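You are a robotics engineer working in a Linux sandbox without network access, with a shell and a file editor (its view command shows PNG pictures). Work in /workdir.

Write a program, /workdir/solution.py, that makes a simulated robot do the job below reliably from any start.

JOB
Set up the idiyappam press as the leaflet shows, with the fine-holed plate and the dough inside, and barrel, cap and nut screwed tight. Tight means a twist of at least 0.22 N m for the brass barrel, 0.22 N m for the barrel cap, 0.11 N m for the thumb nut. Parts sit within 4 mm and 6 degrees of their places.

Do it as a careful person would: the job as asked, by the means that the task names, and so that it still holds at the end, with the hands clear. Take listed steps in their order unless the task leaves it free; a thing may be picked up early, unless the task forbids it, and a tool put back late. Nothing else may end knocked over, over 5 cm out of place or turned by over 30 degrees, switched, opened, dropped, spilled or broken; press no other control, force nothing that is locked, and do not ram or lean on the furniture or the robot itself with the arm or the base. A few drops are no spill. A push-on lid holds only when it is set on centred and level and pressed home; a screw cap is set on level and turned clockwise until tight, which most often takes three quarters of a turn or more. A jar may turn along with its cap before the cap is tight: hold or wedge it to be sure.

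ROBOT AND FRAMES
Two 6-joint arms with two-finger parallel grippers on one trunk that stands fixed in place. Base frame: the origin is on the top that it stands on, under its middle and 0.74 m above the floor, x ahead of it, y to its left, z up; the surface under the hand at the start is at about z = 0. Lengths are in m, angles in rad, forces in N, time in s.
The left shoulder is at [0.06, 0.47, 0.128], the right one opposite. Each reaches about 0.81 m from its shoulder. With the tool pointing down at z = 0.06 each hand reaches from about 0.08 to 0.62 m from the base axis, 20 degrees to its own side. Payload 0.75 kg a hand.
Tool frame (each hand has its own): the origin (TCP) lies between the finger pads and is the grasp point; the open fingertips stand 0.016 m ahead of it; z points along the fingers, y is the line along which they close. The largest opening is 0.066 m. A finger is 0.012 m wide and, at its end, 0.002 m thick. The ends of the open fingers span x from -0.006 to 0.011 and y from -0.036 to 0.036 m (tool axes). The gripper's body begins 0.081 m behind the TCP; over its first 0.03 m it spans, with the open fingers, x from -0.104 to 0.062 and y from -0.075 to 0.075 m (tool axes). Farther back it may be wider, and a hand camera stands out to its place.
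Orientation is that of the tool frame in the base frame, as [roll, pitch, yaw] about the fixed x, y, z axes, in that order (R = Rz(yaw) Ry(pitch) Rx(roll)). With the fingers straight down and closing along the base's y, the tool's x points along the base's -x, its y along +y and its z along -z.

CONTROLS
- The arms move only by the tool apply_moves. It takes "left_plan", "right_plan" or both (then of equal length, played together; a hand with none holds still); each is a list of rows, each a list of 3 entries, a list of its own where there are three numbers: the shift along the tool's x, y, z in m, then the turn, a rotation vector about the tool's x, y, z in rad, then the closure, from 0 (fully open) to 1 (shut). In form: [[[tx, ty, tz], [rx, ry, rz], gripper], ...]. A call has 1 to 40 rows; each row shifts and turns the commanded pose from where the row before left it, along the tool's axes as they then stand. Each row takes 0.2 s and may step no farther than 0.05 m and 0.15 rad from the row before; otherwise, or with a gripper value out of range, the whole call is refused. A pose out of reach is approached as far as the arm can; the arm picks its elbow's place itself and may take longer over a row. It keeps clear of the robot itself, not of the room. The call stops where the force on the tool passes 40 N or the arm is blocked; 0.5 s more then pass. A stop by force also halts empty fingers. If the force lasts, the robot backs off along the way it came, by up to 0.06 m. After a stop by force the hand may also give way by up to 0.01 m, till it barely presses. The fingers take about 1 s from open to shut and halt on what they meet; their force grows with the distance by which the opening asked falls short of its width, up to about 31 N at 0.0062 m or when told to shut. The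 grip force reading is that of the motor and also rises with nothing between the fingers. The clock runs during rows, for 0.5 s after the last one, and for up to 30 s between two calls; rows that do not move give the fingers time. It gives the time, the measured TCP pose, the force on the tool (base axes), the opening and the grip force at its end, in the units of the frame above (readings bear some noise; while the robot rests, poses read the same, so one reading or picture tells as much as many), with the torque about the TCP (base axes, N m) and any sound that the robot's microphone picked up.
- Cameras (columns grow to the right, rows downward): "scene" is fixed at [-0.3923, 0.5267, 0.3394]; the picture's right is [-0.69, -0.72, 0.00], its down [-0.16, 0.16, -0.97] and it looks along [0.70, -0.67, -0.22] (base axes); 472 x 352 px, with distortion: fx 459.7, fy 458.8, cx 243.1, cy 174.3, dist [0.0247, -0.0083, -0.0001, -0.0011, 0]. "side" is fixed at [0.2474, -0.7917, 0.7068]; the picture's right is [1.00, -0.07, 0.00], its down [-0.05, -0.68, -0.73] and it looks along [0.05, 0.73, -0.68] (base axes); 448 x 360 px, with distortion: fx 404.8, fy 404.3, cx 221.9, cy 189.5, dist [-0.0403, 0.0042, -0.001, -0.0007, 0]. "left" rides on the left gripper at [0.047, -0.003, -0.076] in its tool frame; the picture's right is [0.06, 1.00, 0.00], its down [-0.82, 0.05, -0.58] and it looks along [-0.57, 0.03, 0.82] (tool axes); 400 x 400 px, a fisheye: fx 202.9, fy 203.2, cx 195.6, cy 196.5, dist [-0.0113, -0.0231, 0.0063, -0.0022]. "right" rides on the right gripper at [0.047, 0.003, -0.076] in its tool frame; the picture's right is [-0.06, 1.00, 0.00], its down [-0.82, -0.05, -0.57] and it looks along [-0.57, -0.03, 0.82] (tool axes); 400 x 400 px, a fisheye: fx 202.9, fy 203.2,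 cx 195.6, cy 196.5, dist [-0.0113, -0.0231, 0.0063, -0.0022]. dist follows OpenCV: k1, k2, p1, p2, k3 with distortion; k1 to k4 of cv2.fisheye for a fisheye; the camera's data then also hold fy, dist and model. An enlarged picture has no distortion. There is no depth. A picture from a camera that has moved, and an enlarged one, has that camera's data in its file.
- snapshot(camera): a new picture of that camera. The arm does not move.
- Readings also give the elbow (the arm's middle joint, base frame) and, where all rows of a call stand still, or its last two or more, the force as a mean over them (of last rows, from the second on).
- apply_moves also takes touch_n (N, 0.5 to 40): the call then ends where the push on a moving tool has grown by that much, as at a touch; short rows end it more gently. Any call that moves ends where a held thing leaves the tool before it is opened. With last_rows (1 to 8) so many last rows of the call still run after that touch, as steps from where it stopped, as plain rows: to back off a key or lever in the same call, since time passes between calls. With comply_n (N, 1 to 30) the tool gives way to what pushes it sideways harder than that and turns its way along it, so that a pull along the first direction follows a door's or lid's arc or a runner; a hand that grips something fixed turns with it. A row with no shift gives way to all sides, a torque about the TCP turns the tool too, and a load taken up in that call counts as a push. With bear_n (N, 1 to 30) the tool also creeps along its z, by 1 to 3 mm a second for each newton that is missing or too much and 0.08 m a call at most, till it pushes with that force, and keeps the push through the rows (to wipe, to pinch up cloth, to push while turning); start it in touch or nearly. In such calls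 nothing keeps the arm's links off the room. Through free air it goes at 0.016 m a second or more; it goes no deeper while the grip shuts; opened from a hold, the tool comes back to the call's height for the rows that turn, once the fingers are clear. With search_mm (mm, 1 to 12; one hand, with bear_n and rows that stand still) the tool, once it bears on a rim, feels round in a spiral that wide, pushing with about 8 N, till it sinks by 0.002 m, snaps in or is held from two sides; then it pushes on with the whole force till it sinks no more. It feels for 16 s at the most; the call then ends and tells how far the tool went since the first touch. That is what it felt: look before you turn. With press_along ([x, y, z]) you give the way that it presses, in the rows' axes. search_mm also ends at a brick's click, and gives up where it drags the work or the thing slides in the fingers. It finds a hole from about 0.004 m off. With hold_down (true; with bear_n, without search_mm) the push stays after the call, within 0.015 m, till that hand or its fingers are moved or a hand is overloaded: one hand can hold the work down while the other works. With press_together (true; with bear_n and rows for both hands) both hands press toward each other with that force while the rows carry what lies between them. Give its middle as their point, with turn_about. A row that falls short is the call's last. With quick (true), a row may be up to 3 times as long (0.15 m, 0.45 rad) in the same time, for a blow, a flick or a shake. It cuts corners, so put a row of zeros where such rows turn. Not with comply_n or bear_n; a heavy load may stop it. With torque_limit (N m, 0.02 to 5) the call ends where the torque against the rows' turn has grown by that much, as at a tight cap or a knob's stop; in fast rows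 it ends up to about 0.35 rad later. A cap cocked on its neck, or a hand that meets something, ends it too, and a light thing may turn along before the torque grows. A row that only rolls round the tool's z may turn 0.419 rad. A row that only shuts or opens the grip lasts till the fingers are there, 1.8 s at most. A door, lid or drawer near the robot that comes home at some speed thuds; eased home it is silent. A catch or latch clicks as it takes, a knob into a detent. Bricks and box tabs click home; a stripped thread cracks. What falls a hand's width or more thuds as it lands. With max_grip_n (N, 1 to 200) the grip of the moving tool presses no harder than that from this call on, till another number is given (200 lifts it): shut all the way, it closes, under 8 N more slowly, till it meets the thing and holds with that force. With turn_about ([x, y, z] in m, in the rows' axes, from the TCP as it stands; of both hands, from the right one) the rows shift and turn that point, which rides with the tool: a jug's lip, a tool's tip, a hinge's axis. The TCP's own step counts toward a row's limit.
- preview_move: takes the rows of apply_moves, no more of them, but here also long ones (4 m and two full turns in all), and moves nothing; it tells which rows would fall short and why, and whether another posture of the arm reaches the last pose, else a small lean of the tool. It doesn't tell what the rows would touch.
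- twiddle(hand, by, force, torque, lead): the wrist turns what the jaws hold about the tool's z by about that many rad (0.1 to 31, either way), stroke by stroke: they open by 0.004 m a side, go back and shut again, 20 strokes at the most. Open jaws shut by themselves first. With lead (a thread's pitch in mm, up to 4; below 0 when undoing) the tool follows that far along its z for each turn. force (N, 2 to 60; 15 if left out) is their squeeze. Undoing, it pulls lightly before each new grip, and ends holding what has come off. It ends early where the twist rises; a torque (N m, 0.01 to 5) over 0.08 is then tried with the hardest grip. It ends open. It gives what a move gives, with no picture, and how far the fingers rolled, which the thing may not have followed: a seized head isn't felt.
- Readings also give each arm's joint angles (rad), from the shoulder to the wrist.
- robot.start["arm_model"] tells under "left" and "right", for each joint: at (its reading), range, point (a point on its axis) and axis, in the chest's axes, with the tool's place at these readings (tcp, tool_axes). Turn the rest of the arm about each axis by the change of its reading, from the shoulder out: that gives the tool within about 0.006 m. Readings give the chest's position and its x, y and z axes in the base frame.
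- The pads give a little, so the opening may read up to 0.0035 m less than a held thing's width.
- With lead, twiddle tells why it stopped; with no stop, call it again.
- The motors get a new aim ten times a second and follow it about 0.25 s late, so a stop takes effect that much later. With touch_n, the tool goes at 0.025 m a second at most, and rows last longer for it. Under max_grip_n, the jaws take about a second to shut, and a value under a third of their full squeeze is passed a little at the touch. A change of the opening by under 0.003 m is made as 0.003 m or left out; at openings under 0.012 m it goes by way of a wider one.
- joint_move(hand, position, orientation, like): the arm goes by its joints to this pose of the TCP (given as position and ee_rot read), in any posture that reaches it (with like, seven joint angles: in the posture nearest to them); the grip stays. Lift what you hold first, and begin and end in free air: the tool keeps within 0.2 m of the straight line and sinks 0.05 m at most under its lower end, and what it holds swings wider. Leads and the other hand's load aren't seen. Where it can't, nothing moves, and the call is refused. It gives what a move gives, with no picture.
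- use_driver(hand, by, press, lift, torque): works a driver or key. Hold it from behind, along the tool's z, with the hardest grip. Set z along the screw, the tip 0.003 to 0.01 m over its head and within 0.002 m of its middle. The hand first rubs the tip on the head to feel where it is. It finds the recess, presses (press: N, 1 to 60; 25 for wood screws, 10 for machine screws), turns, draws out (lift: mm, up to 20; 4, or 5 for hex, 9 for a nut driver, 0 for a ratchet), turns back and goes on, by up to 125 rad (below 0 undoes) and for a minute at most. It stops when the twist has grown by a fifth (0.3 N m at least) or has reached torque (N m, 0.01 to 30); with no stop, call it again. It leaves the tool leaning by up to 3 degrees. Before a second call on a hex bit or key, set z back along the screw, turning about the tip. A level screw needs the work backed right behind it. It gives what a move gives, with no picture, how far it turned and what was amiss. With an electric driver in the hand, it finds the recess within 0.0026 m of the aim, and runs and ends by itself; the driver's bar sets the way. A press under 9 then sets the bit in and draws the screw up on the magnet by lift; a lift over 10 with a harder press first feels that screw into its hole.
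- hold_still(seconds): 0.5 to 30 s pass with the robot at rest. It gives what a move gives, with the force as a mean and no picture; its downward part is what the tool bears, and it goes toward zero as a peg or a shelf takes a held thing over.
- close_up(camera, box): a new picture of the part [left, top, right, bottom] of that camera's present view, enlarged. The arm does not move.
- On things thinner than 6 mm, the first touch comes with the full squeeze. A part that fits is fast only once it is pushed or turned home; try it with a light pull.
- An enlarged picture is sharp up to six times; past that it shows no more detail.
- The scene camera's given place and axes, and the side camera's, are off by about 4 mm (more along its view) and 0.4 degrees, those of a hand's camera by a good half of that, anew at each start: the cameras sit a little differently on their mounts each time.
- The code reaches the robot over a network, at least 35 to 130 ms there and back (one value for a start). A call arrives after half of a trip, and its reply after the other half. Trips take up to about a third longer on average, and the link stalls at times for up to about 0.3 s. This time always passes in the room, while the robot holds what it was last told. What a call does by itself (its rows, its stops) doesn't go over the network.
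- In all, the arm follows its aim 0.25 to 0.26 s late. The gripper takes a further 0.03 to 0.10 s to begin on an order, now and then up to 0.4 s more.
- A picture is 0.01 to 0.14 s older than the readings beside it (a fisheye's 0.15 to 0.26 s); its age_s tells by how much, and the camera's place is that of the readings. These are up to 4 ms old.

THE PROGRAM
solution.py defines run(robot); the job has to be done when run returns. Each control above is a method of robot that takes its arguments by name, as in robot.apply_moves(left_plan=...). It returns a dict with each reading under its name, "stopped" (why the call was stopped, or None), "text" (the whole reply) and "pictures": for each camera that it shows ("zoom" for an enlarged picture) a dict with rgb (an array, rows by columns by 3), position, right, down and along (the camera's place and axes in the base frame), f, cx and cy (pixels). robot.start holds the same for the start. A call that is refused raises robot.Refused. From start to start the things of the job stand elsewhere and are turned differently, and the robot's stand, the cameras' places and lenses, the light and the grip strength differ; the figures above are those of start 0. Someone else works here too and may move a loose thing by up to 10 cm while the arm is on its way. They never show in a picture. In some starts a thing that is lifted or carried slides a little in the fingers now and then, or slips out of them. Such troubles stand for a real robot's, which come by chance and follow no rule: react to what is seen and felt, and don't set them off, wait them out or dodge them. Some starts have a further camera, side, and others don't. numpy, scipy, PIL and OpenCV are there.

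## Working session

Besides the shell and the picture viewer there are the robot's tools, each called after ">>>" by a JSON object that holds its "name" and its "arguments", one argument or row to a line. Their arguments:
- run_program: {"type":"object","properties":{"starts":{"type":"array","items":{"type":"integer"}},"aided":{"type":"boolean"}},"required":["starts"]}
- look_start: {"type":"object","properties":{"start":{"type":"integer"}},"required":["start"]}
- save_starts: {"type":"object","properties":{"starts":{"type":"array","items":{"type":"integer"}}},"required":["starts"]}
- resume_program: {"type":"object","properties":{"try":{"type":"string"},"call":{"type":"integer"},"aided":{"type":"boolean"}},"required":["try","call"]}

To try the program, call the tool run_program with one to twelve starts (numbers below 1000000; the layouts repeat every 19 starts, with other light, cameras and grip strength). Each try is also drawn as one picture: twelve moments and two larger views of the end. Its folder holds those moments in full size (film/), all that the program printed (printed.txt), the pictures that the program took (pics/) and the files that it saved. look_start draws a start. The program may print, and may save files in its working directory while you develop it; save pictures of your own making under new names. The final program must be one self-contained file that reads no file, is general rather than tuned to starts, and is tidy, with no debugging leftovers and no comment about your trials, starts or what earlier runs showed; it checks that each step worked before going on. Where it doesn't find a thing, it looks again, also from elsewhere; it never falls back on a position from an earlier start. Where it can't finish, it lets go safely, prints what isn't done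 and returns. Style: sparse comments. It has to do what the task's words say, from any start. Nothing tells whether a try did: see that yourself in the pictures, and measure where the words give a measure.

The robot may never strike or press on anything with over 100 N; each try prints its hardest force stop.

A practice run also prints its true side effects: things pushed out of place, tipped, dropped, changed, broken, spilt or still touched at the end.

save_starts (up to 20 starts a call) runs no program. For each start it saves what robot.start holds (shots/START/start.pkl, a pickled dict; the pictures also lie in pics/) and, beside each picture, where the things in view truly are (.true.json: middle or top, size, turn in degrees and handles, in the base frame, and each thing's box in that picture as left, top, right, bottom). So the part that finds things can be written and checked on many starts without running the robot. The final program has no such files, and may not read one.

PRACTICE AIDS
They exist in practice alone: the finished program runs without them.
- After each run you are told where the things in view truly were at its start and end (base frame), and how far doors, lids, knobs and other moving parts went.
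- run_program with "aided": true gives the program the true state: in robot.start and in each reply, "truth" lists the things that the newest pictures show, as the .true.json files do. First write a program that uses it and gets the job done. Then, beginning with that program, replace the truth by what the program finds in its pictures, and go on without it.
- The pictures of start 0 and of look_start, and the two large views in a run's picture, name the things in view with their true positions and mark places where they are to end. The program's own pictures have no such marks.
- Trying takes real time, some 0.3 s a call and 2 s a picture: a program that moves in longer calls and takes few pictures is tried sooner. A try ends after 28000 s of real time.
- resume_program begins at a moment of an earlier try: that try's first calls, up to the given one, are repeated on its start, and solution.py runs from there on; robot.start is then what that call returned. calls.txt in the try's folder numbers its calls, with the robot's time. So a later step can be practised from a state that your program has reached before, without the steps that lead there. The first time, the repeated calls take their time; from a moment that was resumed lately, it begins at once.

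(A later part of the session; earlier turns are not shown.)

```bash
cd /workdir; ls runs/085_start206 runs/085_start206/pics | head -120 | tr '\n' ' '; echo; head -120 runs/085_start206/calls.txt | cut -c1-150
```

```text
runs/085_start206: calls.txt film film.png pics printed.txt solution.py  runs/085_start206/pics: 000_left.json 000_left.png 000_right.json 000_right.png 000_scene.json 000_scene.png 000_side.json 000_side.png 008_zoom.json 008_zoom.png 009_left.json 009_left.png 012_left.json 012_left.png 015_left.json 015_left.png 017_left.json 017_left.png 021_zoom.json 021_zoom.png 022_right.json 022_right.png 024_right.json 024_right.png 027_right.json 027_right.png 029_right.json 029_right.png 032_zoom.json 032_zoom.png 034_zoom.json 034_zoom.png 037_zoom.json 037_zoom.png 040_zoom.json 040_zoom.png 042_zoom.json 042_zoom.png 045_zoom.json 045_zoom.png 048_zoom.json 048_zoom.png 051_zoom.json 051_zoom.png 056_zoom.json 056_zoom.png 058_zoom.json 058_zoom.png 061_zoom.json 061_zoom.png 064_zoom.json 064_zoom.png 066_zoom.json 066_zoom.png 069_zoom.json 069_zoom.png 071_zoom.json 071_zoom.png 074_zoom.json 074_zoom.png 077_zoom.json 077_zoom.png 079_zoom.json 079_zoom.png 084_zoom.json 084_zoom.png 086_zoom.json 086_zoom.png 089_zoom.json 089_zoom.png 102_zoom.json 102_zoom.png 107_zoom.json 107_zoom.png 109_zoom.json 109_zoom.png 111_zoom.json 111_zoom.png 115_zoom.json 115_zoom.png 126_left.json 126_left.png 128_left.json 128_left.png 131_left.json 131_left.png 133_left.json 133_left.png 138_right.json 138_right.png 140_right.json 140_right.png 142_right.json 142_right.png 145_right.json 145_right.png 149_left.json 149_left.png 151_left.json 151_left.png 153_left.json 153_left.png 156_left.json 156_left.png 160_left.json 160_left.png 163_right.json 163_right.png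 166_right.json 166_right.png 168_right.json 
1 0.8 s apply_moves
2 1.6 s apply_moves
3 2.3 s joint_move
4 4.7 s apply_moves
5 5.5 s joint_move
6 8.3 s apply_moves
7 8.5 s close_up
8 8.9 s snapshot
9 11.3 s apply_moves
10 11.4 s snapshot
11 18.2 s apply_moves
12 18.3 s snapshot
13 20.5 s apply_moves
14 20.6 s snapshot
15 27.4 s apply_moves
16 29.2 s apply_moves
17 29.3 s close_up
18 29.6 s snapshot
19 32.0 s apply_moves
20 32.1 s snapshot
21 38.9 s apply_moves
22 39.0 s snapshot
23 41.2 s apply_moves
24 41.3 s snapshot
25 45.6 s apply_moves
26 45.8 s close_up
27 49.5 s apply_moves
28 49.6 s close_up
29 52.4 s apply_moves
30 52.5 s close_up
31 59.5 s apply_moves
32 59.6 s close_up
33 62.0 s apply_moves
34 62.1 s close_up
35 66.6 s apply_moves
36 66.7 s close_up
37 72.1 s apply_moves
38 72.2 s close_up
39 77.9 s apply_moves
40 78.0 s close_up
41 84.8 s apply_moves
42 92.7 s apply_moves
43 92.8 s close_up
44 95.2 s apply_moves
45 95.3 s close_up
46 98.0 s apply_moves
47 98.1 s close_up
48 106.0 s apply_moves
49 106.2 s close_up
50 108.5 s apply_moves
51 108.5 s close_up
52 112.5 s apply_moves
53 112.6 s close_up
54 115.7 s apply_moves
55 115.8 s close_up
56 118.8 s apply_moves
57 118.9 s close_up
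58 125.7 s apply_moves
59 125.8 s close_up
60 128.7 s apply_moves
61 128.8 s close_up
62 135.2 s apply_moves
63 135.9 s apply_moves
64 139.8 s apply_moves
65 139.9 s close_up
66 141.5 s apply_moves
67 141.6 s close_up
68 143.1 s apply_moves
69 143.2 s close_up
70 144.7 s apply_moves
71 145.5 s apply_moves
72 146.2 s apply_moves
73 147.0 s apply_moves
74 147.8 s apply_moves
75 148.6 s apply_moves
76 149.5 s apply_moves
77 150.5 s apply_moves
78 151.3 s apply_moves
79 152.5 s apply_moves
80 154.2 s apply_moves
81 154.3 s close_up
82 158.7 s apply_moves
83 159.5 s apply_moves
84 163.5 s apply_moves
85 163.6 s close_up
86 165.2 s apply_moves
87 165.3 s close_up
88 166.8 s apply_moves
89 166.9 s close_up
90 168.5 s apply_moves
91 170.1 s apply_moves
92 170.2 s close_up
93 173.9 s apply_moves
94 175.2 s apply_moves
95 176.0 s joint_move
96 177.0 s apply_moves
97 178.0 s apply_moves
98 178.9 s apply_moves
99 180.3 s apply_moves
100 181.1 s apply_moves
101 184.7 s apply_moves
102 184.8 s snapshot
103 187.2 s apply_moves
104 187.2 s snapshot
105 194.1 s apply_moves
106 194.2 s snapshot
107 196.4 s apply_moves
108 196.5 s snapshot
109 203.3 s apply_moves
110 204.1 s joint_move
111 205.9 s apply_moves
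112 205.9 s snapshot
113 208.4 s apply_moves
114 208.4 s snapshot
115 215.3 s apply_moves
116 215.3 s snapshot
117 217.6 s apply_moves
118 217.7 s snapshot
119 228.7 s apply_moves
120 231.7 s apply_moves
```

View /workdir/runs/085_start206/film.png

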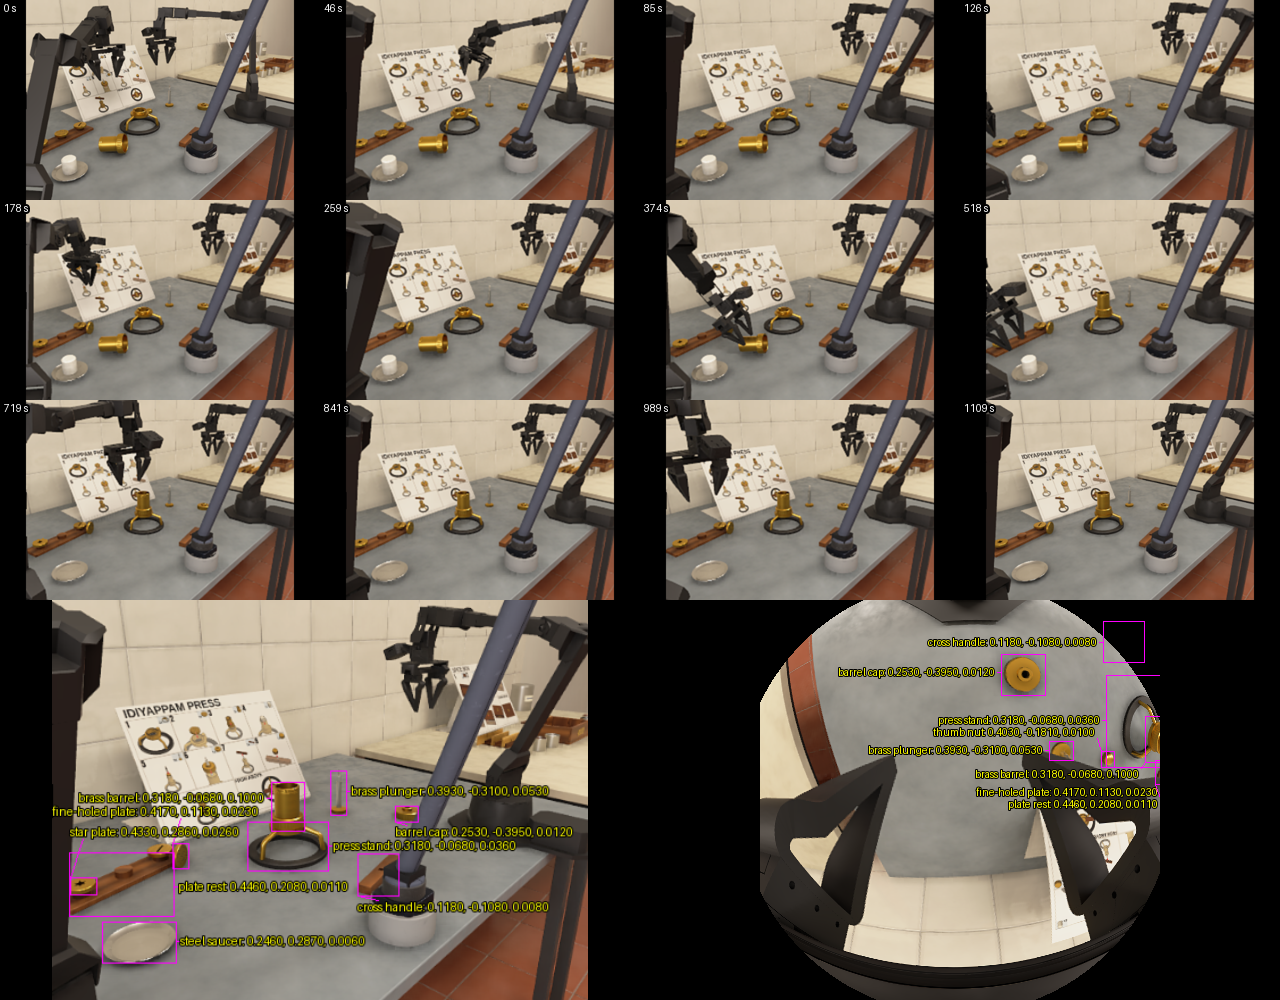

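View /workdir/runs/085_start205/film.png

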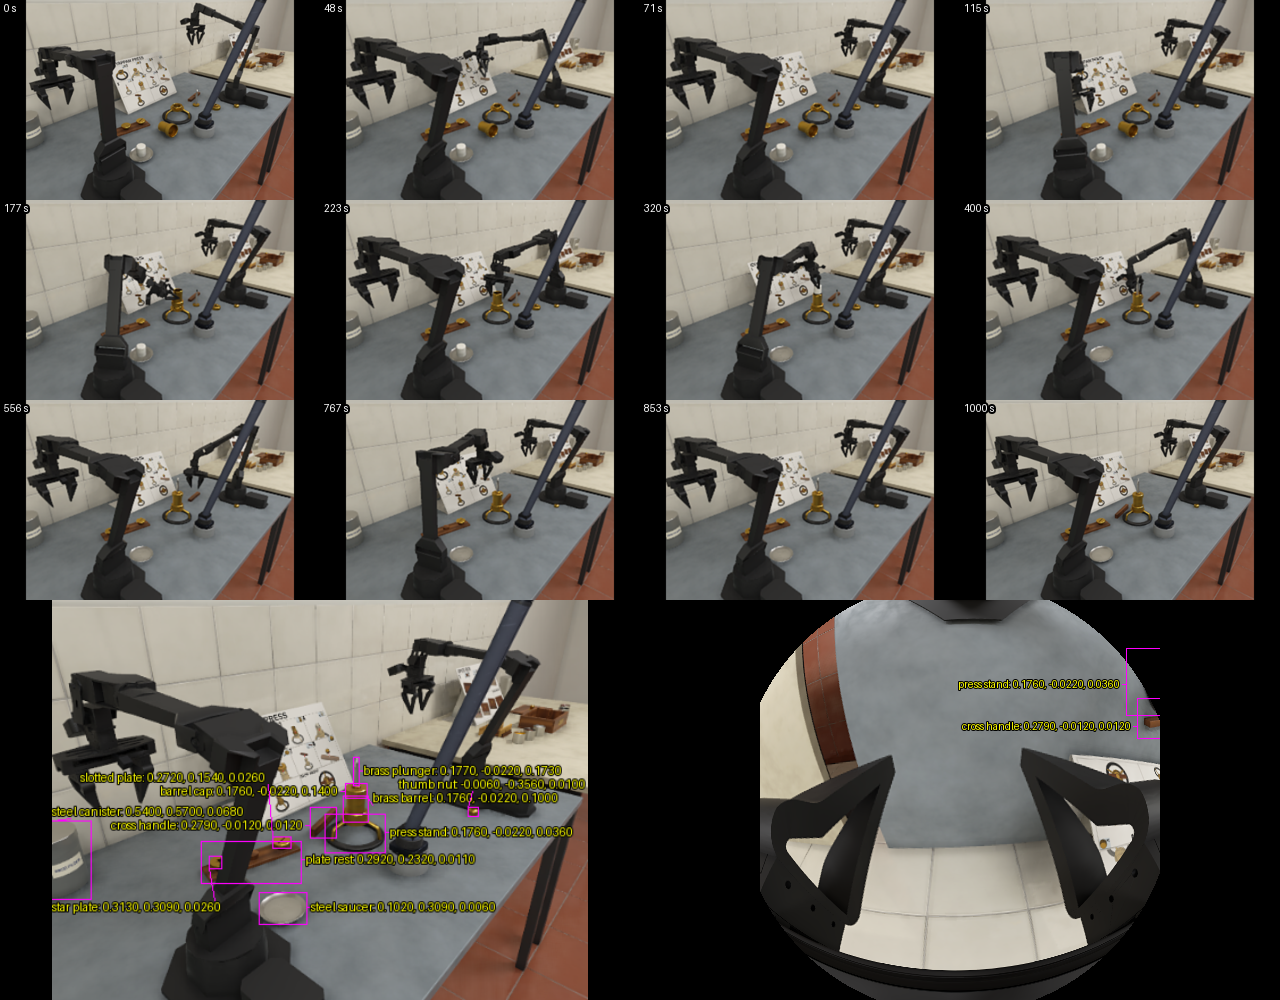

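```bash
cd /workdir; ls runs/085_start206/pics/*.png | sed 's/.*\///' | sed -n '52,110p' | tr '\n' ' '; echo; ls runs/085_start205/pics/*.png | sed 's/.*\///' | tail -130 | tr '\n' ' '; cat dev/mont.py
```

```text
156_left.png 160_left.png 163_right.png 166_right.png 168_right.png 170_right.png 174_right.png 178_zoom.png 180_zoom.png 183_zoom.png 185_zoom.png 187_zoom.png 189_zoom.png 193_zoom.png 194_zoom.png 195_zoom.png 196_zoom.png 200_zoom.png 203_zoom.png 205_zoom.png 208_zoom.png 211_zoom.png 212_zoom.png 214_zoom.png 226_zoom.png 227_zoom.png 232_zoom.png 234_zoom.png 236_zoom.png 241_zoom.png 252_zoom.png 261_zoom.png 273_zoom.png 285_zoom.png 295_zoom.png 296_zoom.png 302_zoom.png 304_zoom.png 306_zoom.png 311_zoom.png 313_zoom.png 314_zoom.png 315_zoom.png 317_zoom.png 339_zoom.png 340_zoom.png 341_zoom.png 342_zoom.png 347_left.png 349_left.png 351_left.png 353_left.png 356_right.png 358_right.png 360_right.png 363_right.png 366_left.png 368_left.png 370_left.png 
148_zoom.png 150_zoom.png 156_zoom.png 171_zoom.png 182_zoom.png 198_zoom.png 208_zoom.png 209_zoom.png 215_zoom.png 217_zoom.png 219_zoom.png 223_zoom.png 226_zoom.png 227_zoom.png 228_zoom.png 230_zoom.png 251_zoom.png 252_zoom.png 253_zoom.png 258_zoom.png 260_zoom.png 262_zoom.png 266_zoom.png 268_zoom.png 269_zoom.png 270_zoom.png 273_zoom.png 292_zoom.png 293_zoom.png 294_zoom.png 297_zoom.png 299_zoom.png 301_zoom.png 305_zoom.png 308_zoom.png 312_zoom.png 315_zoom.png 317_zoom.png 319_zoom.png 323_zoom.png 326_zoom.png 327_zoom.png 328_zoom.png 330_zoom.png 364_zoom.png 365_zoom.png 366_zoom.png 369_zoom.png 381_zoom.png 392_zoom.png 403_zoom.png 412_zoom.png 420_zoom.png 421_zoom.png 422_zoom.png 426_zoom.png 428_zoom.png 430_zoom.png 433_zoom.png 445_left.png 447_left.png 450_left.png 452_left.png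 455_right.png 457_right.png 459_right.png 461_right.png 463_zoom.png 466_zoom.png 468_zoom.png 470_zoom.png 474_zoom.png 480_left.png 482_left.png 484_left.png 486_left.png 489_right.png 491_right.png 494_right.png 496_right.png 498_zoom.png 500_zoom.png 502_zoom.png 504_zoom.png 507_zoom.png 512_zoom.png 514_zoom.png 516_zoom.png 520_zoom.png 523_zoom.png 528_left.png 530_left.png 533_left.png 535_left.png 538_right.png 540_right.png 542_right.png 544_right.png 546_zoom.png 548_zoom.png 551_zoom.png 553_zoom.png 556_zoom.png 560_zoom.png 562_zoom.png 564_zoom.png 568_zoom.png 571_zoom.png 577_left.png 579_left.png 581_left.png 583_left.png 586_right.png 588_right.png 590_right.png 592_right.png 594_zoom.png 596_zoom.png 599_zoom.png 601_zoom.png 605_zoom.png 607_zoom.png 609_zoom.png 625_zoom.png 630_zoom.png 634_zoom.png 636_zoom.png 638_zoom.png 642_zoom.png 646_zoom.png import sys,cv2,numpy as np
def mont(files,out,cols=3,scale=1.0,label=True):
    ims=[]
    for f in files:
        im=cv2.imread(f) if isinstance(f,str) else f
        im=cv2.resize(im,None,fx=scale,fy=scale,interpolation=cv2.INTER_CUBIC if scale>1 else cv2.INTER_AREA)
        if label and isinstance(f,str): cv2.putText(im,f.split('/')[-1][:-4],(2,12),0,0.45,(0,255,0),1)
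        ims.append(im)
    h=max(i.shape[0] for i in ims); w=max(i.shape[1] for i in ims)
    rows=(len(ims)+cols-1)//cols
    M=np.zeros((rows*h,cols*w,3),np.uint8)
    for k,i in enumerate(ims): M[k//cols*h:k//cols*h+i.shape[0],k%cols*w:k%cols*w+i.shape[1]]=i
    cv2.imwrite(out,M)
if __name__=='__main__':
    mont(sys.argv[4:],sys.argv[1],int(sys.argv[2]),float(sys.argv[3]))
```

```bash
cd /workdir/runs/085_start205/pics; python3 ../../../dev/mont.py /tmp/m.png 6 0.45 426_zoom.png 428_zoom.png 430_zoom.png 433_zoom.png 463_zoom.png 466_zoom.png 468_zoom.png 470_zoom.png 474_zoom.png 498_zoom.png 500_zoom.png 507_zoom.png 512_zoom.png 514_zoom.png 516_zoom.png 520_zoom.png 523_zoom.png 546_zoom.png 556_zoom.png 560_zoom.png 564_zoom.png 568_zoom.png 571_zoom.png 594_zoom.png 605_zoom.png 607_zoom.png 609_zoom.png 625_zoom.png 630_zoom.png 634_zoom.png 636_zoom.png 638_zoom.png 642_zoom.png 646_zoom.png; cd ../../085_start206/pics;  python3 ../../../dev/mont.py /tmp/m2.png 5 0.5 107_zoom.png 109_zoom.png 111_zoom.png 115_zoom.png 178_zoom.png 180_zoom.png 183_zoom.png 185_zoom.png 187_zoom.png 189_zoom.png 193_zoom.png 194_zoom.png 195_zoom.png 196_zoom.png 200_zoom.png; python3 -c "
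import cv2
for f in ('/tmp/m.png','/tmp/m2.png'): print(cv2.imread(f).shape)"
```

```text
(1080, 1080, 3)
(600, 1000, 3)
```

View /tmp/m.png

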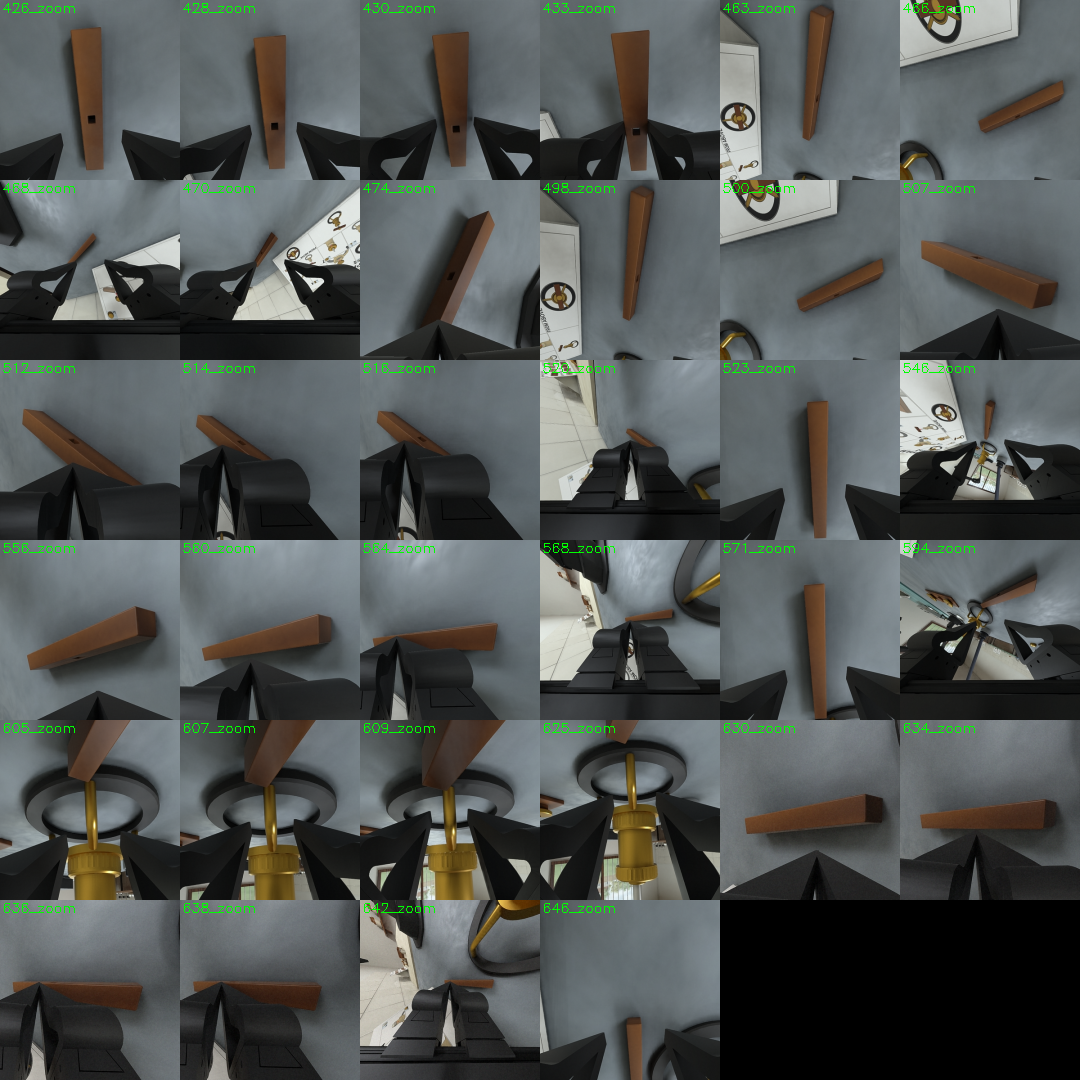

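View /tmp/m2.png

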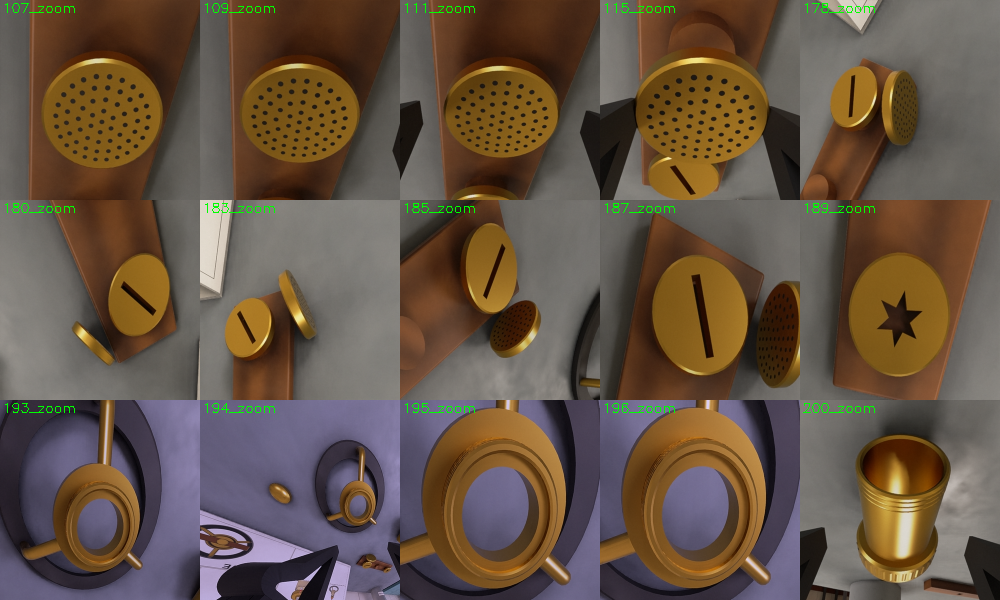

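```bash
cd /workdir; cat src/c_things.py src/i_plan.py; cat src/b_shapes.py
```

```text
# ---------------------------------------------------------------- things

RING = Lathe([(62, 1), (80, 1), (80, 9, 0.5), (78, 11, 0.5), (62, 11)])
HEAD = Lathe([(19, 51), (36, 51), (36, 60), (27.5, 60, 0.2), (27.5, 71, 0.6), (26.5, 72, 0.6), (24.6, 72), (24.6, 68),
              (19, 68)])
LEGS = [rod(rot_z(a) @ upper, rot_z(a) @ lower, 4.9) for a in around(3) + np.pi / 2
        for upper, lower in (((37, 0, 53), (61, 0, 43.5)), ((68, 0, 32), (71, 0, 12)))]
KNEE = np.array([65, 0, 38]) * MM
PLATE = Lathe([(0, 0), (22, 0), (23, 1), (23, 7), (22, 8), (0, 8)])
BARREL = Lathe([(29, 0), (31.5, 0), (31.5, 19), (29.5, 21), (24.5, 21, 0.5), (24.5, 79), (23.5, 80, 0.6),
                (22, 80, 0.6), (21, 79), (21, 16.6), (29, 16.6)])
DOUGH = Lathe([(0, 0), (16.1, 0), (19.35, 3), (19.35, 42), (16.1, 45), (0, 45)])
DISC = Lathe([(0, 0), (19.4, 0), (20.35, 0.9), (20.35, 8.65), (6, 11.8), (0, 11.8)])
STEM = [Lathe([(0, 11.8), (6, 11.8, 0), (6, 78), (0, 78)]), Block((-3.48, -3.48, 78), (3.48, 3.48, 91.9)),
        Lathe([(0, 91.9), (2.97, 91.9, 0), (2.97, 103.5, 0.5), (2, 105), (0, 105)])]
CAP = Lathe([(26, 0), (28.5, 0), (28.5, 15.5), (27, 17), (12, 17, 0.5), (12, 23), (11, 24), (6.6, 24), (6.6, 14),
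             (26, 14)])
HANDLE = Block((-69.7, -11.9, 0.2), (69.7, 11.9, 15.8), hole=8.3)
NUT = Lathe([(0, 12), (3.2, 12, 0), (3.2, 0), (4.2, -1), (13, -1), (14.05, 0), (14.05, 12), (11, 16.1, 0.3), (0, 19)])
BOARD = Block((-117.5, -30, 0), (117.5, 30, 12))
SAUCER = Lathe([(0, 0), (30, 0, 0), (48, 9.5, 0.5), (47.5, 11), (30, 4.5, 0.3), (0, 4.5)])
SHEET = Block((-210, 0, 0), (210, 2, 326)), pose((0, -0.0965, 0), rot_x(-35.7 * DEG))
OPENING, FINGER_REACH, RING_RADIUS = 0.066, 0.016, 0.08
FINGER_END = np.array([(-2 * MM, 0, FINGER_REACH), (9 * MM, 0, FINGER_REACH)])
SAUCER_FLOOR, PEG_TOP, PEGS = 4.5 * MM, 22 * MM, (0, -0.08, 0.08)


class Thing:
    """A thing on the table; patch is the part of it that has its colour, period its symmetry about its axis."""

    def __init__(self, name, colour, patch, others=(), period=0.0, grain=9):
        self.name, self.colour, self.period = name, colour, period
        self.patch, self.shape = Shape(*patch, grain=grain), Shape(*patch, *others, grain=grain)
        self.rests = [np.eye(4)]
        self.T, self.least_fit = None, 0.55

    def add_rests(self, *tilts):
        for tilt in tilts:
            T = pose(R=rot_y(tilt * DEG))
            middle = apply(T, self.shape.middle)
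            self.rests.append(shifted(T, -np.r_[middle[:2], apply(T, self.shape.points)[:, 2].min()]))

    def centre(self, T=None):
        return apply(self.T if T is None else T, self.shape.middle)


class Part(Thing):
    """A thing that is handled; it ends `seat` above the table.

    It is gripped across `width` at `height` on its axis, with the fingertips down to `tips`, and put on with
    the hand leaning by `slant` degrees at the most; the hand is clear of it `away` farther back. An arm lifts it
    up to `reach` from its shoulder, and it may swing by about `sway` between the pads.
    A thread is given as the height at which it starts, its pitch and the twist that makes it tight.
    """

    def __init__(self, name, colour, patch, others=(), *, seat, width, height, tips, slant=0, away=60, squeeze=200,
                 give=5, rim=0, reach=0.75, sway=0.1, thread=(0, 0, 0), period=0.0, tilts=()):
        super().__init__(name, colour, patch, others, period)
        self.seat, self.width, self.height, self.tips = seat * MM, width * MM, height * MM, tips * MM
        self.slant, self.away, self.squeeze, self.give, self.rim = slant * DEG, away * MM, squeeze, give * MM, rim * MM
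        self.rise, self.pitch, self.torque = thread[0] * MM, thread[1] * MM, thread[2]
        self.opening = min(OPENING, self.width + 22 * MM)
        self.length = self.shape.points[:, 2].max()
        self.reach, self.sway, self.host = reach, sway, None
        self.add_rests(*tilts)

    def grip(self, turn, tilt):
        """The tool's pose in the part's frame."""
        height, depth = self.height, FINGER_REACH - (self.height - self.tips)
        if abs(tilt) > 40 * DEG:
            height, depth = min(height, 0.56 * self.length), min(depth + 2 * MM, 11 * MM)
        beside = 3 * MM if tilt or (self.slant and not self.torque) else 0
        return spin(turn) @ pose(height * UP, rot_y(np.pi + tilt)) @ pose((-beside, 0, -depth))

    def drop(self, G):
        """How far above its seat the part is let go: on its thread, or so that the fingers stay off a rim."""
        tips = apply(G, FINGER_END)[:, 2].min()
        return max(self.rim + 1.5 * MM - tips - self.seat, self.rise)

    def fills(self, width):
        return -self.give < width - self.width < 2.5 * MM


class Kit:
    """Everything on the table. The parts are listed in the order in which they go on, each lined up on its host."""

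    def __init__(self):
        self.stand = Part("stand", "brass", [HEAD, *LEGS], [RING], seat=0, width=55, height=67.5, tips=62.5,
                          period=2 * np.pi / 3)
        self.leg = Part("stand's leg", "brass", LEGS[:2], seat=0, width=10, height=0, tips=0)
        self.plate = Part("fine-holed plate", "brass", [PLATE], seat=68, width=46, height=6, tips=3.5, slant=15,
                          rim=72)
        self.barrel = Part("barrel", "brass", [BARREL], seat=60, width=49, height=65, tips=55, slant=75, reach=0.62,
                           thread=(8, 3.2, 0.22), tilts=(96.9, 180))
        self.dough = Part("dough", "white", [DOUGH], seat=76, width=38.7, height=36, tips=30, slant=30, squeeze=3,
                          give=12, rim=140, tilts=(90,))
        self.plunger = Part("plunger", "brass", [DISC], STEM, seat=121, width=12, height=66, tips=58, slant=30,
                            period=np.pi / 2, tilts=(100.5,))
        self.cap = Part("cap", "brass", [CAP], seat=128, width=57, height=11.5, tips=7, away=96,
                        thread=(8, 3.2, 0.22), tilts=(90, 180))
        self.handle = Part("handle", "wood", [HANDLE], seat=199, width=24, height=9, tips=4, away=35, period=np.pi)
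        self.nut = Part("nut", "brass", [NUT], seat=215, width=28.4, height=8, tips=4, slant=30, away=22,
                        sway=0.025, thread=(5.5, 1, 0.11), tilts=(90, 180))
        self.dough.least_fit = 0.6  # its outline is much like the barrel's bore
        self.nut.least_fit = 0.46  # its side mirrors what is round it
        self.parts = [self.plate, self.barrel, self.dough, self.plunger, self.cap, self.handle, self.nut]
        for part, host in zip(self.parts, [self.stand] * 2 + [self.barrel] * 3 + [self.plunger, self.handle]):
            part.host = host
        self.leaflet = Thing("leaflet", "pale", [SHEET], grain=16)
        self.rest = Thing("plate rest", "warm", [BOARD], period=np.pi)
        self.saucer = Thing("saucer", "steel", [SAUCER])
        self.dish = Thing("dough on its saucer", "white", [rod((0, 0, 48), (0, 0, 49), 17)],
                          [SAUCER, (DOUGH, pose(SAUCER_FLOOR * UP))])
        self.spares = [Thing("spare plate", "brass", [PLATE]) for _ in range(2)]
        self.things = [self.stand, *self.parts, self.leaflet, self.rest, self.saucer, *self.spares]

    def press(self, parts):
        """The stand with these parts on it, as one thing."""
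        brass = [(solid, pose(part.seat * UP) @ T) for part in (self.stand, *parts) if part.colour == "brass"
                 for solid, T in part.patch.solids]
        return Thing("press", "brass", brass, [RING], self.stand.period)


# ---------------------------------------------------------------- choosing grips

APPROACH, LIFT = 0.06, 0.04
MIDDLE = np.array([0.28, 0, 0])
TILTS = np.r_[np.arange(-165, 181, 15), 40, 130, -140] * DEG  # the last three just allow a low part to be turned over


def strain(q):
    """A cost that grows as joints come near their limits."""
    margin = np.minimum(q - JOINT_LOW, JOINT_HIGH - q) / SLACK
    return float(np.exp(-margin / 1.5).sum())


def grips(part, T):
    """Grips on the part at T, with their tilts, that have the fingers closing about level and pointing down."""
    for turn in around(2) if part.period == np.pi else heading(T[2]) + around(24):
        ahead, beside, up = T[2, :3] @ rot_z(turn)
        for tilt in TILTS:
            if abs(beside) < 0.3 and np.sin(tilt) * ahead + np.cos(tilt) * up > 0.48:
                yield tilt, part.grip(turn, tilt)


def holds(part, T, rooms, slack=0.5, away=APPROACH, above=LIFT, slant=np.pi):
    """For each arm and tilt, the cost and the pose of the best grip on the part at T."""
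    best = {}
    for room in rooms:
        arm, options = room.arm, []
        for tilt, G in grips(part, T):
            tool = T @ G
            q = arm.reach(tool, slack) if abs(tilt) < slant + 0.01 else None
            if q is not None:
                near = [arm.reach(S, slack) for S in (backed(tool, away), shifted(tool, above * UP))]
                if all(p is not None and np.abs(p - q).max() < 1 for p in near):
                    slope = np.arccos(-tool[2, 2].clip(-1, 1))
                    stretch = np.exp((norm(tool[:2, 3] - arm.shoulder[:2]) - part.reach) / 0.02)
                    cost = strain(q) + 0.3 * strain(near[1]) + slope + slope ** 2 + stretch + 5 * abs(tool[2, 1])
                    options.append((cost, tilt, G, q, near[0]))
        for cost, tilt, G, q, before in sorted(options, key=cheapest):
            if cost < best.get((arm, tilt), (np.inf,))[0]:
                clear = min(room.gap(q, part.opening), room.gap(before, part.opening))
                cost += 1.5 * np.exp(-clear / 0.006)
                if clear > 2.5 * MM and cost < best.get((arm, tilt), (np.inf,))[0]:
                    best[arm, tilt] = cost, G
    return best


def free_places(part, rest, room, turns):
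    """Poses on the table, well apart, at which the part has room in that way of resting."""
    low = KDTree(room.points[room.points[:, 2] < 0.1, :2])
    grid = np.mgrid[0.1:0.47:0.01, -0.34:0.35:0.01].reshape(2, -1).T
    for T in [spin(turn) @ rest for turn in turns]:
        footprint = np.unique((apply(T, part.shape.points)[:, :2] / 0.012).round(), axis=0) * 0.012
        space = low.query(grid[:, None] + footprint, distance_upper_bound=0.04)[0].min(1).clip(0, 0.04)
        spots = []
        for i in np.argsort(0.15 * np.abs(grid[:, 1]) - space):
            if space[i] > 0.015 and all(norm(grid[i] - s) > 0.04 + 0.25 * len(turns) ** 0.5 * abs(s[1]) for s in spots):
                spots.append(grid[i])
                yield shifted(T, np.r_[grid[i], 0])


def next_hop(part, goals, rooms, away):
    """The arm and grip for taking the part now and where to put it down (None: it can go straight on), or None.

    goals holds a cost for each arm and tilt with which the part can be put on.
    """
    here = holds(part, part.T, rooms, away=away, above=min(away, LIFT))
    onward = {key: (cost, None) for key, cost in goals.items()}
    stops = []
    for rests in ([], part.rests[:1], part.rests[1:2]):
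        for rest in rests:
            turns = around(6) if rest[2, 2] < 0.99 else around(12)[:6] if part.period == np.pi else [0]
            stops += [(T, holds(part, T, rooms, 1.2)) for T in free_places(part, rest, rooms[0], turns)]
        for _, (T, there) in itertools.product(range(3), stops):
            rest_cost = min((there[key][0] + onward[key][0] for key in there if key in onward), default=np.inf)
            for key, (cost, G) in there.items():
                total = cost + rest_cost + 2 + norm(T[:2, 3] - part.T[:2, 3])
                if total < onward.get(key, (np.inf,))[0]:
                    onward[key] = total, (T, G)
        ways = [(here[key][0] + onward[key][0], i, key) for i, key in enumerate(here) if key in onward]
        if ways:
            key = min(ways)[2]
            return key[0], here[key][1], onward[key][1]
    return None


def rakes(part, rooms):
    """Ways to draw the part toward the table's middle under the fingertips, best first: arm, tool pose and shift."""
    centre, options = part.centre(), []
    top = np.r_[centre[:2], apply(part.T, part.shape.points)[:, 2].max()]
    for way in around(144):
        shifts = [-0.08 * rot_z(way + veer)[:, 0] for veer in (0, -0.5, 0.5)]
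        shifts = [shift for shift in shifts if norm(centre + shift - MIDDLE) < norm(centre - MIDDLE) - 0.03 and all(
            rooms[0].load_gap(part.shape, T) > 3 * MM for T in line(part.T, shifted(part.T, shift), 0.02))]
        for shift, room, slope, roll in itertools.product(shifts[:1], rooms, np.arange(45, 58, 3) * DEG,
                                                          (-105 * DEG, 105 * DEG)):
            R = rot_z(way) @ rot_y(np.pi - slope) @ rot_z(roll)
            tool = pose(top - R @ (3.5 * MM, -np.sign(roll) * 2 * MM, FINGER_REACH), R)
            tools = [shifted(tool, d) for d in (-0.1 * shift, shift / 2, shift, shift + LIFT * UP)]
            qs = [room.arm.reach(T, 0.3) for T in tools]
            if all(q is not None for q in qs) and np.ptp(qs, axis=0).max() < 1:
                if min(room.hand_gap(T, 0) for T in tools) > 3 * MM:
                    options.append((-room.gap(qs[0], 0), room.arm, tool, shift))
    return [option[1:] for option in sorted(options, key=cheapest)]


def leg_holds(room, T, turn, shift):
    """Costs and grips for taking the stand at T by the knee of the leg with that heading, and shifting it."""
    for slope, roll in itertools.product(np.arange(0, 76, 15) * DEG, around(2)):
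        G = spin(turn) @ pose(KNEE, rot_y(np.pi + slope) @ rot_z(roll)) @ pose(-0.006 * UP)
        qs = [room.arm.reach(S, 0.5) for S in (backed(T @ G, APPROACH), T @ G, shifted(T @ G, shift))]
        if all(q is not None for q in qs) and np.ptp(qs, axis=0).max() < 1:
            clear = min(room.gap(q, 0.032) for q in qs[:2])
            if clear > 3 * MM:
                yield max(map(strain, qs)) + 3 * np.exp(-clear / 0.01), G


def side_hold(room, part, point, slopes):
    """The best heading and grip for a hold from the side, below a hand that turns the nut, or None.

    point is the TCP's place in the part's frame, with the part's x turned to that heading.
    """
    arm, options = room.arm, []
    turner = pose(np.r_[part.T[:2, 3], 0.228], DOWN)
    room.points = np.concatenate([room.points, *(apply(turner @ spin(a), BODY_POINTS) for a in around(12))])
    for way, slope, roll in itertools.product(around(36), slopes, around(2)):
        G = pose(point, rot_y(np.pi / 2 + slope) @ rot_z(roll))
        qs = [arm.reach(backed(pose(part.T[:3, 3], rot_z(way)) @ G, away), 0.5) for away in (0, APPROACH)]
        if all(q is not None for q in qs) and np.ptp(qs, axis=0).max() < 1:
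            clear = min(room.gap(q, 0.04) for q in qs)
            if clear > 3 * MM:
                options.append((max(map(strain, qs)) + 3 * np.exp(-clear / 0.01) + abs(slope), way, G))
    return min(options, key=cheapest)[1:] if options else None


# ---------------------------------------------------------------- shapes

def segment(a, b, normal, step):
    n = max(2, int(norm(b - a) / step))
    t = (np.arange(n)[:, None] + 0.5) / n
    return a + t * (b - a), np.tile(unit(b - a), (n, 1)), np.tile(normal, (n, 1)), np.ones(n)


def circle(radius, step):
    a = around(max(8, int(2 * np.pi * radius / step)))
    return np.c_[np.cos(a), np.sin(a), 0 * a]


class Lathe:
    """A body of revolution: a closed, anticlockwise outline of (r, z); a third entry weights a faint edge."""

    def __init__(self, outline):
        self.P = np.array([p[:2] for p in outline], float) * MM
        self.weight = np.array([p[2] if len(p) > 2 else 1.0 for p in outline]) * (self.P[:, 0] > 0)
        self.D = np.roll(self.P, -1, 0) - self.P
        self.N = unit(self.D[:, ::-1] * [1, -1])

    def surface(self, step):
        rings = [p + t * d for p, d in zip(self.P, self.D) for t in np.arange(0, 1, step / norm(d))]
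        return np.concatenate([r * circle(r, step) + z * UP for r, z in rings if r > 0])

    def edges(self, eye, step):
        out = []
        corner = unit(self.N + np.roll(self.N, 1, 0))
        for (r, z), (nr, nz), w in zip(self.P, corner, self.weight):
            if w > 0:
                e = circle(r, step)
                out.append((r * e + z * UP, np.cross(UP, e), nr * e + nz * UP, np.full(len(e), w)))
        for (r, z), (dr, dz), (nr, nz) in zip(self.P, self.D, self.N):
            k = (r * nr - nz * (eye[2] - z)) / (nr * np.hypot(eye[0], eye[1]) + 1e-12)
            if nr > 0.2 and abs(k) < 1 and abs(dz) > 2 * MM:
                for a in heading(eye) + np.arccos(k) * np.array([-1, 1]):
                    e = np.array([np.cos(a), np.sin(a), 0])
                    out.append(segment(r * e + z * UP, (r + dr) * e + (z + dz) * UP, nr * e + nz * UP, step))
        return out

    def hit(self, O, V):
        """How far along each ray O + t V it first meets the surface."""
        first = np.full(len(O), np.inf)
        a0, b0, c0 = (V[:, :2] ** 2).sum(1), (O[:, :2] * V[:, :2]).sum(1), (O[:, :2] ** 2).sum(1)
        for (r, z), (dr, dz) in zip(self.P, self.D):
            if abs(dz) < 1e-7:
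                t = (z - O[:, 2]) / (V[:, 2] + 1e-15)
                rr = c0 + t * (2 * b0 + t * a0)
                ok = (t > 0) & (rr >= min(r, r + dr) ** 2) & (rr <= max(r, r + dr) ** 2)
                first = np.where(ok, np.minimum(first, t), first)
            elif r > 0 or dr > 0:
                u, v = r + dr / dz * (O[:, 2] - z), dr / dz * V[:, 2]
                a, b, c = a0 - v * v + 1e-15, b0 - u * v, c0 - u * u
                disc = b * b - a * c
                for t in (-b + np.sqrt(np.maximum(disc, 0)) * np.array([[-1], [1]])) / a:
                    s = (O[:, 2] + t * V[:, 2] - z) / dz
                    first = np.where((disc > 0) & (t > 0) & (s >= 0) & (s <= 1), np.minimum(first, t), first)
        return first


class Block:
    """A box between two corners, with an optional square hole along z."""

    def __init__(self, low, high, hole=0.0):
        self.low, self.high, self.hole = np.array(low) * MM, np.array(high) * MM, hole * MM

    def surface(self, step):
        ticks = [np.linspace(a, b, int((b - a) / step) + 2) for a, b in zip(self.low, self.high)]
        return np.stack(np.meshgrid(*ticks), -1).reshape(-1, 3)

    def edges(self, eye, step):
        out = []
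        boxes = [(self.low, self.high, 1, step)]
        if self.hole:
            h = self.hole / 2
            boxes.append((np.array([-h, -h, self.low[2]]), np.array([h, h, self.high[2]]), -1, step / 2))
        for low, high, side, ds in boxes:
            for axis in range(3):
                for signs in itertools.product((-1, 1), repeat=2):
                    n = np.insert(np.array(signs, float), axis, 0)
                    a, b = np.where(n > 0, high, low), np.where(n < 0, low, high)
                    out.append(segment(a, b, unit(n * [side, side, 1]), ds))
        return out

    def hit(self, O, V):
        V = np.where(np.abs(V) < 1e-9, 1e-9, V)
        a, b = (self.low - O) / V, (self.high - O) / V
        enter, leave = np.maximum(np.minimum(a, b).max(1), 0), np.maximum(a, b).min(1)
        ok = leave > enter
        if self.hole:
            ends = [np.abs((O + t[:, None] * V)[:, :2]).max(1) < self.hole / 2 for t in (enter, leave)]
            ok &= ~(ends[0] & ends[1])
        return np.where(ok, enter, np.inf)


class Wire:
    """Bare edges from corner to corner."""

    def __init__(self, corners):
        self.corners = np.array(corners) * MM

    def surface(self, step):
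        return self.corners

    def edges(self, eye, step):
        return [segment(a, b, UP, step) for a, b in zip(self.corners, self.corners[1:])]

    def hit(self, O, V):
        return np.full(len(O), np.inf)


def rod(a, b, radius):
    a, b = np.array(a, float), np.array(b, float)
    length = norm(b - a)
    return Lathe([(0, 0), (radius, 0, 0), (radius, length, 0), (0, length)]), pose(a * MM, swing(UP, unit(b - a)))


class Shape:
    """Solids, each alone or paired with its pose in the shape's frame."""

    def __init__(self, *solids, grain=9):
        self.solids = [s if isinstance(s, tuple) else (s, np.eye(4)) for s in solids]
        self.pieces = [apply(T, solid.surface(grain * MM)) for solid, T in self.solids]
        self.points = np.concatenate(self.pieces)
        self.middle = (self.points.min(0) + self.points.max(0)) / 2
        self.radius = norm(self.points - self.middle, axis=1).max() + 2 * MM
        self.tree = KDTree(self.points)

    def edges(self, eye, step):
        """Points, tangents, outward normals and weights of the creases and outlines."""
        parts = []
        for solid, T in self.solids:
            R = T[:3, :3].T
            parts += [(apply(T, p), t @ R, n @ R, w) for p, t, n, w in solid.edges(apply(inverse(T), eye), step)]
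        return [np.concatenate(column) for column in zip(*parts)]

    def hit(self, T, O, V):
        """The first hit along each ray, with the shape standing at T."""
        O, V = np.broadcast_to(apply(inverse(T), O), V.shape), V @ T[:3, :3]
        first = np.full(len(V), np.inf)
        near = norm(np.cross(self.middle - O, unit(V)), axis=1) < self.radius
        if near.any():
            first[near] = np.min([solid.hit(apply(inverse(S), O[near]), V[near] @ inverse(S)[:3, :3].T)
                                  for solid, S in self.solids], axis=0)
        return first
```

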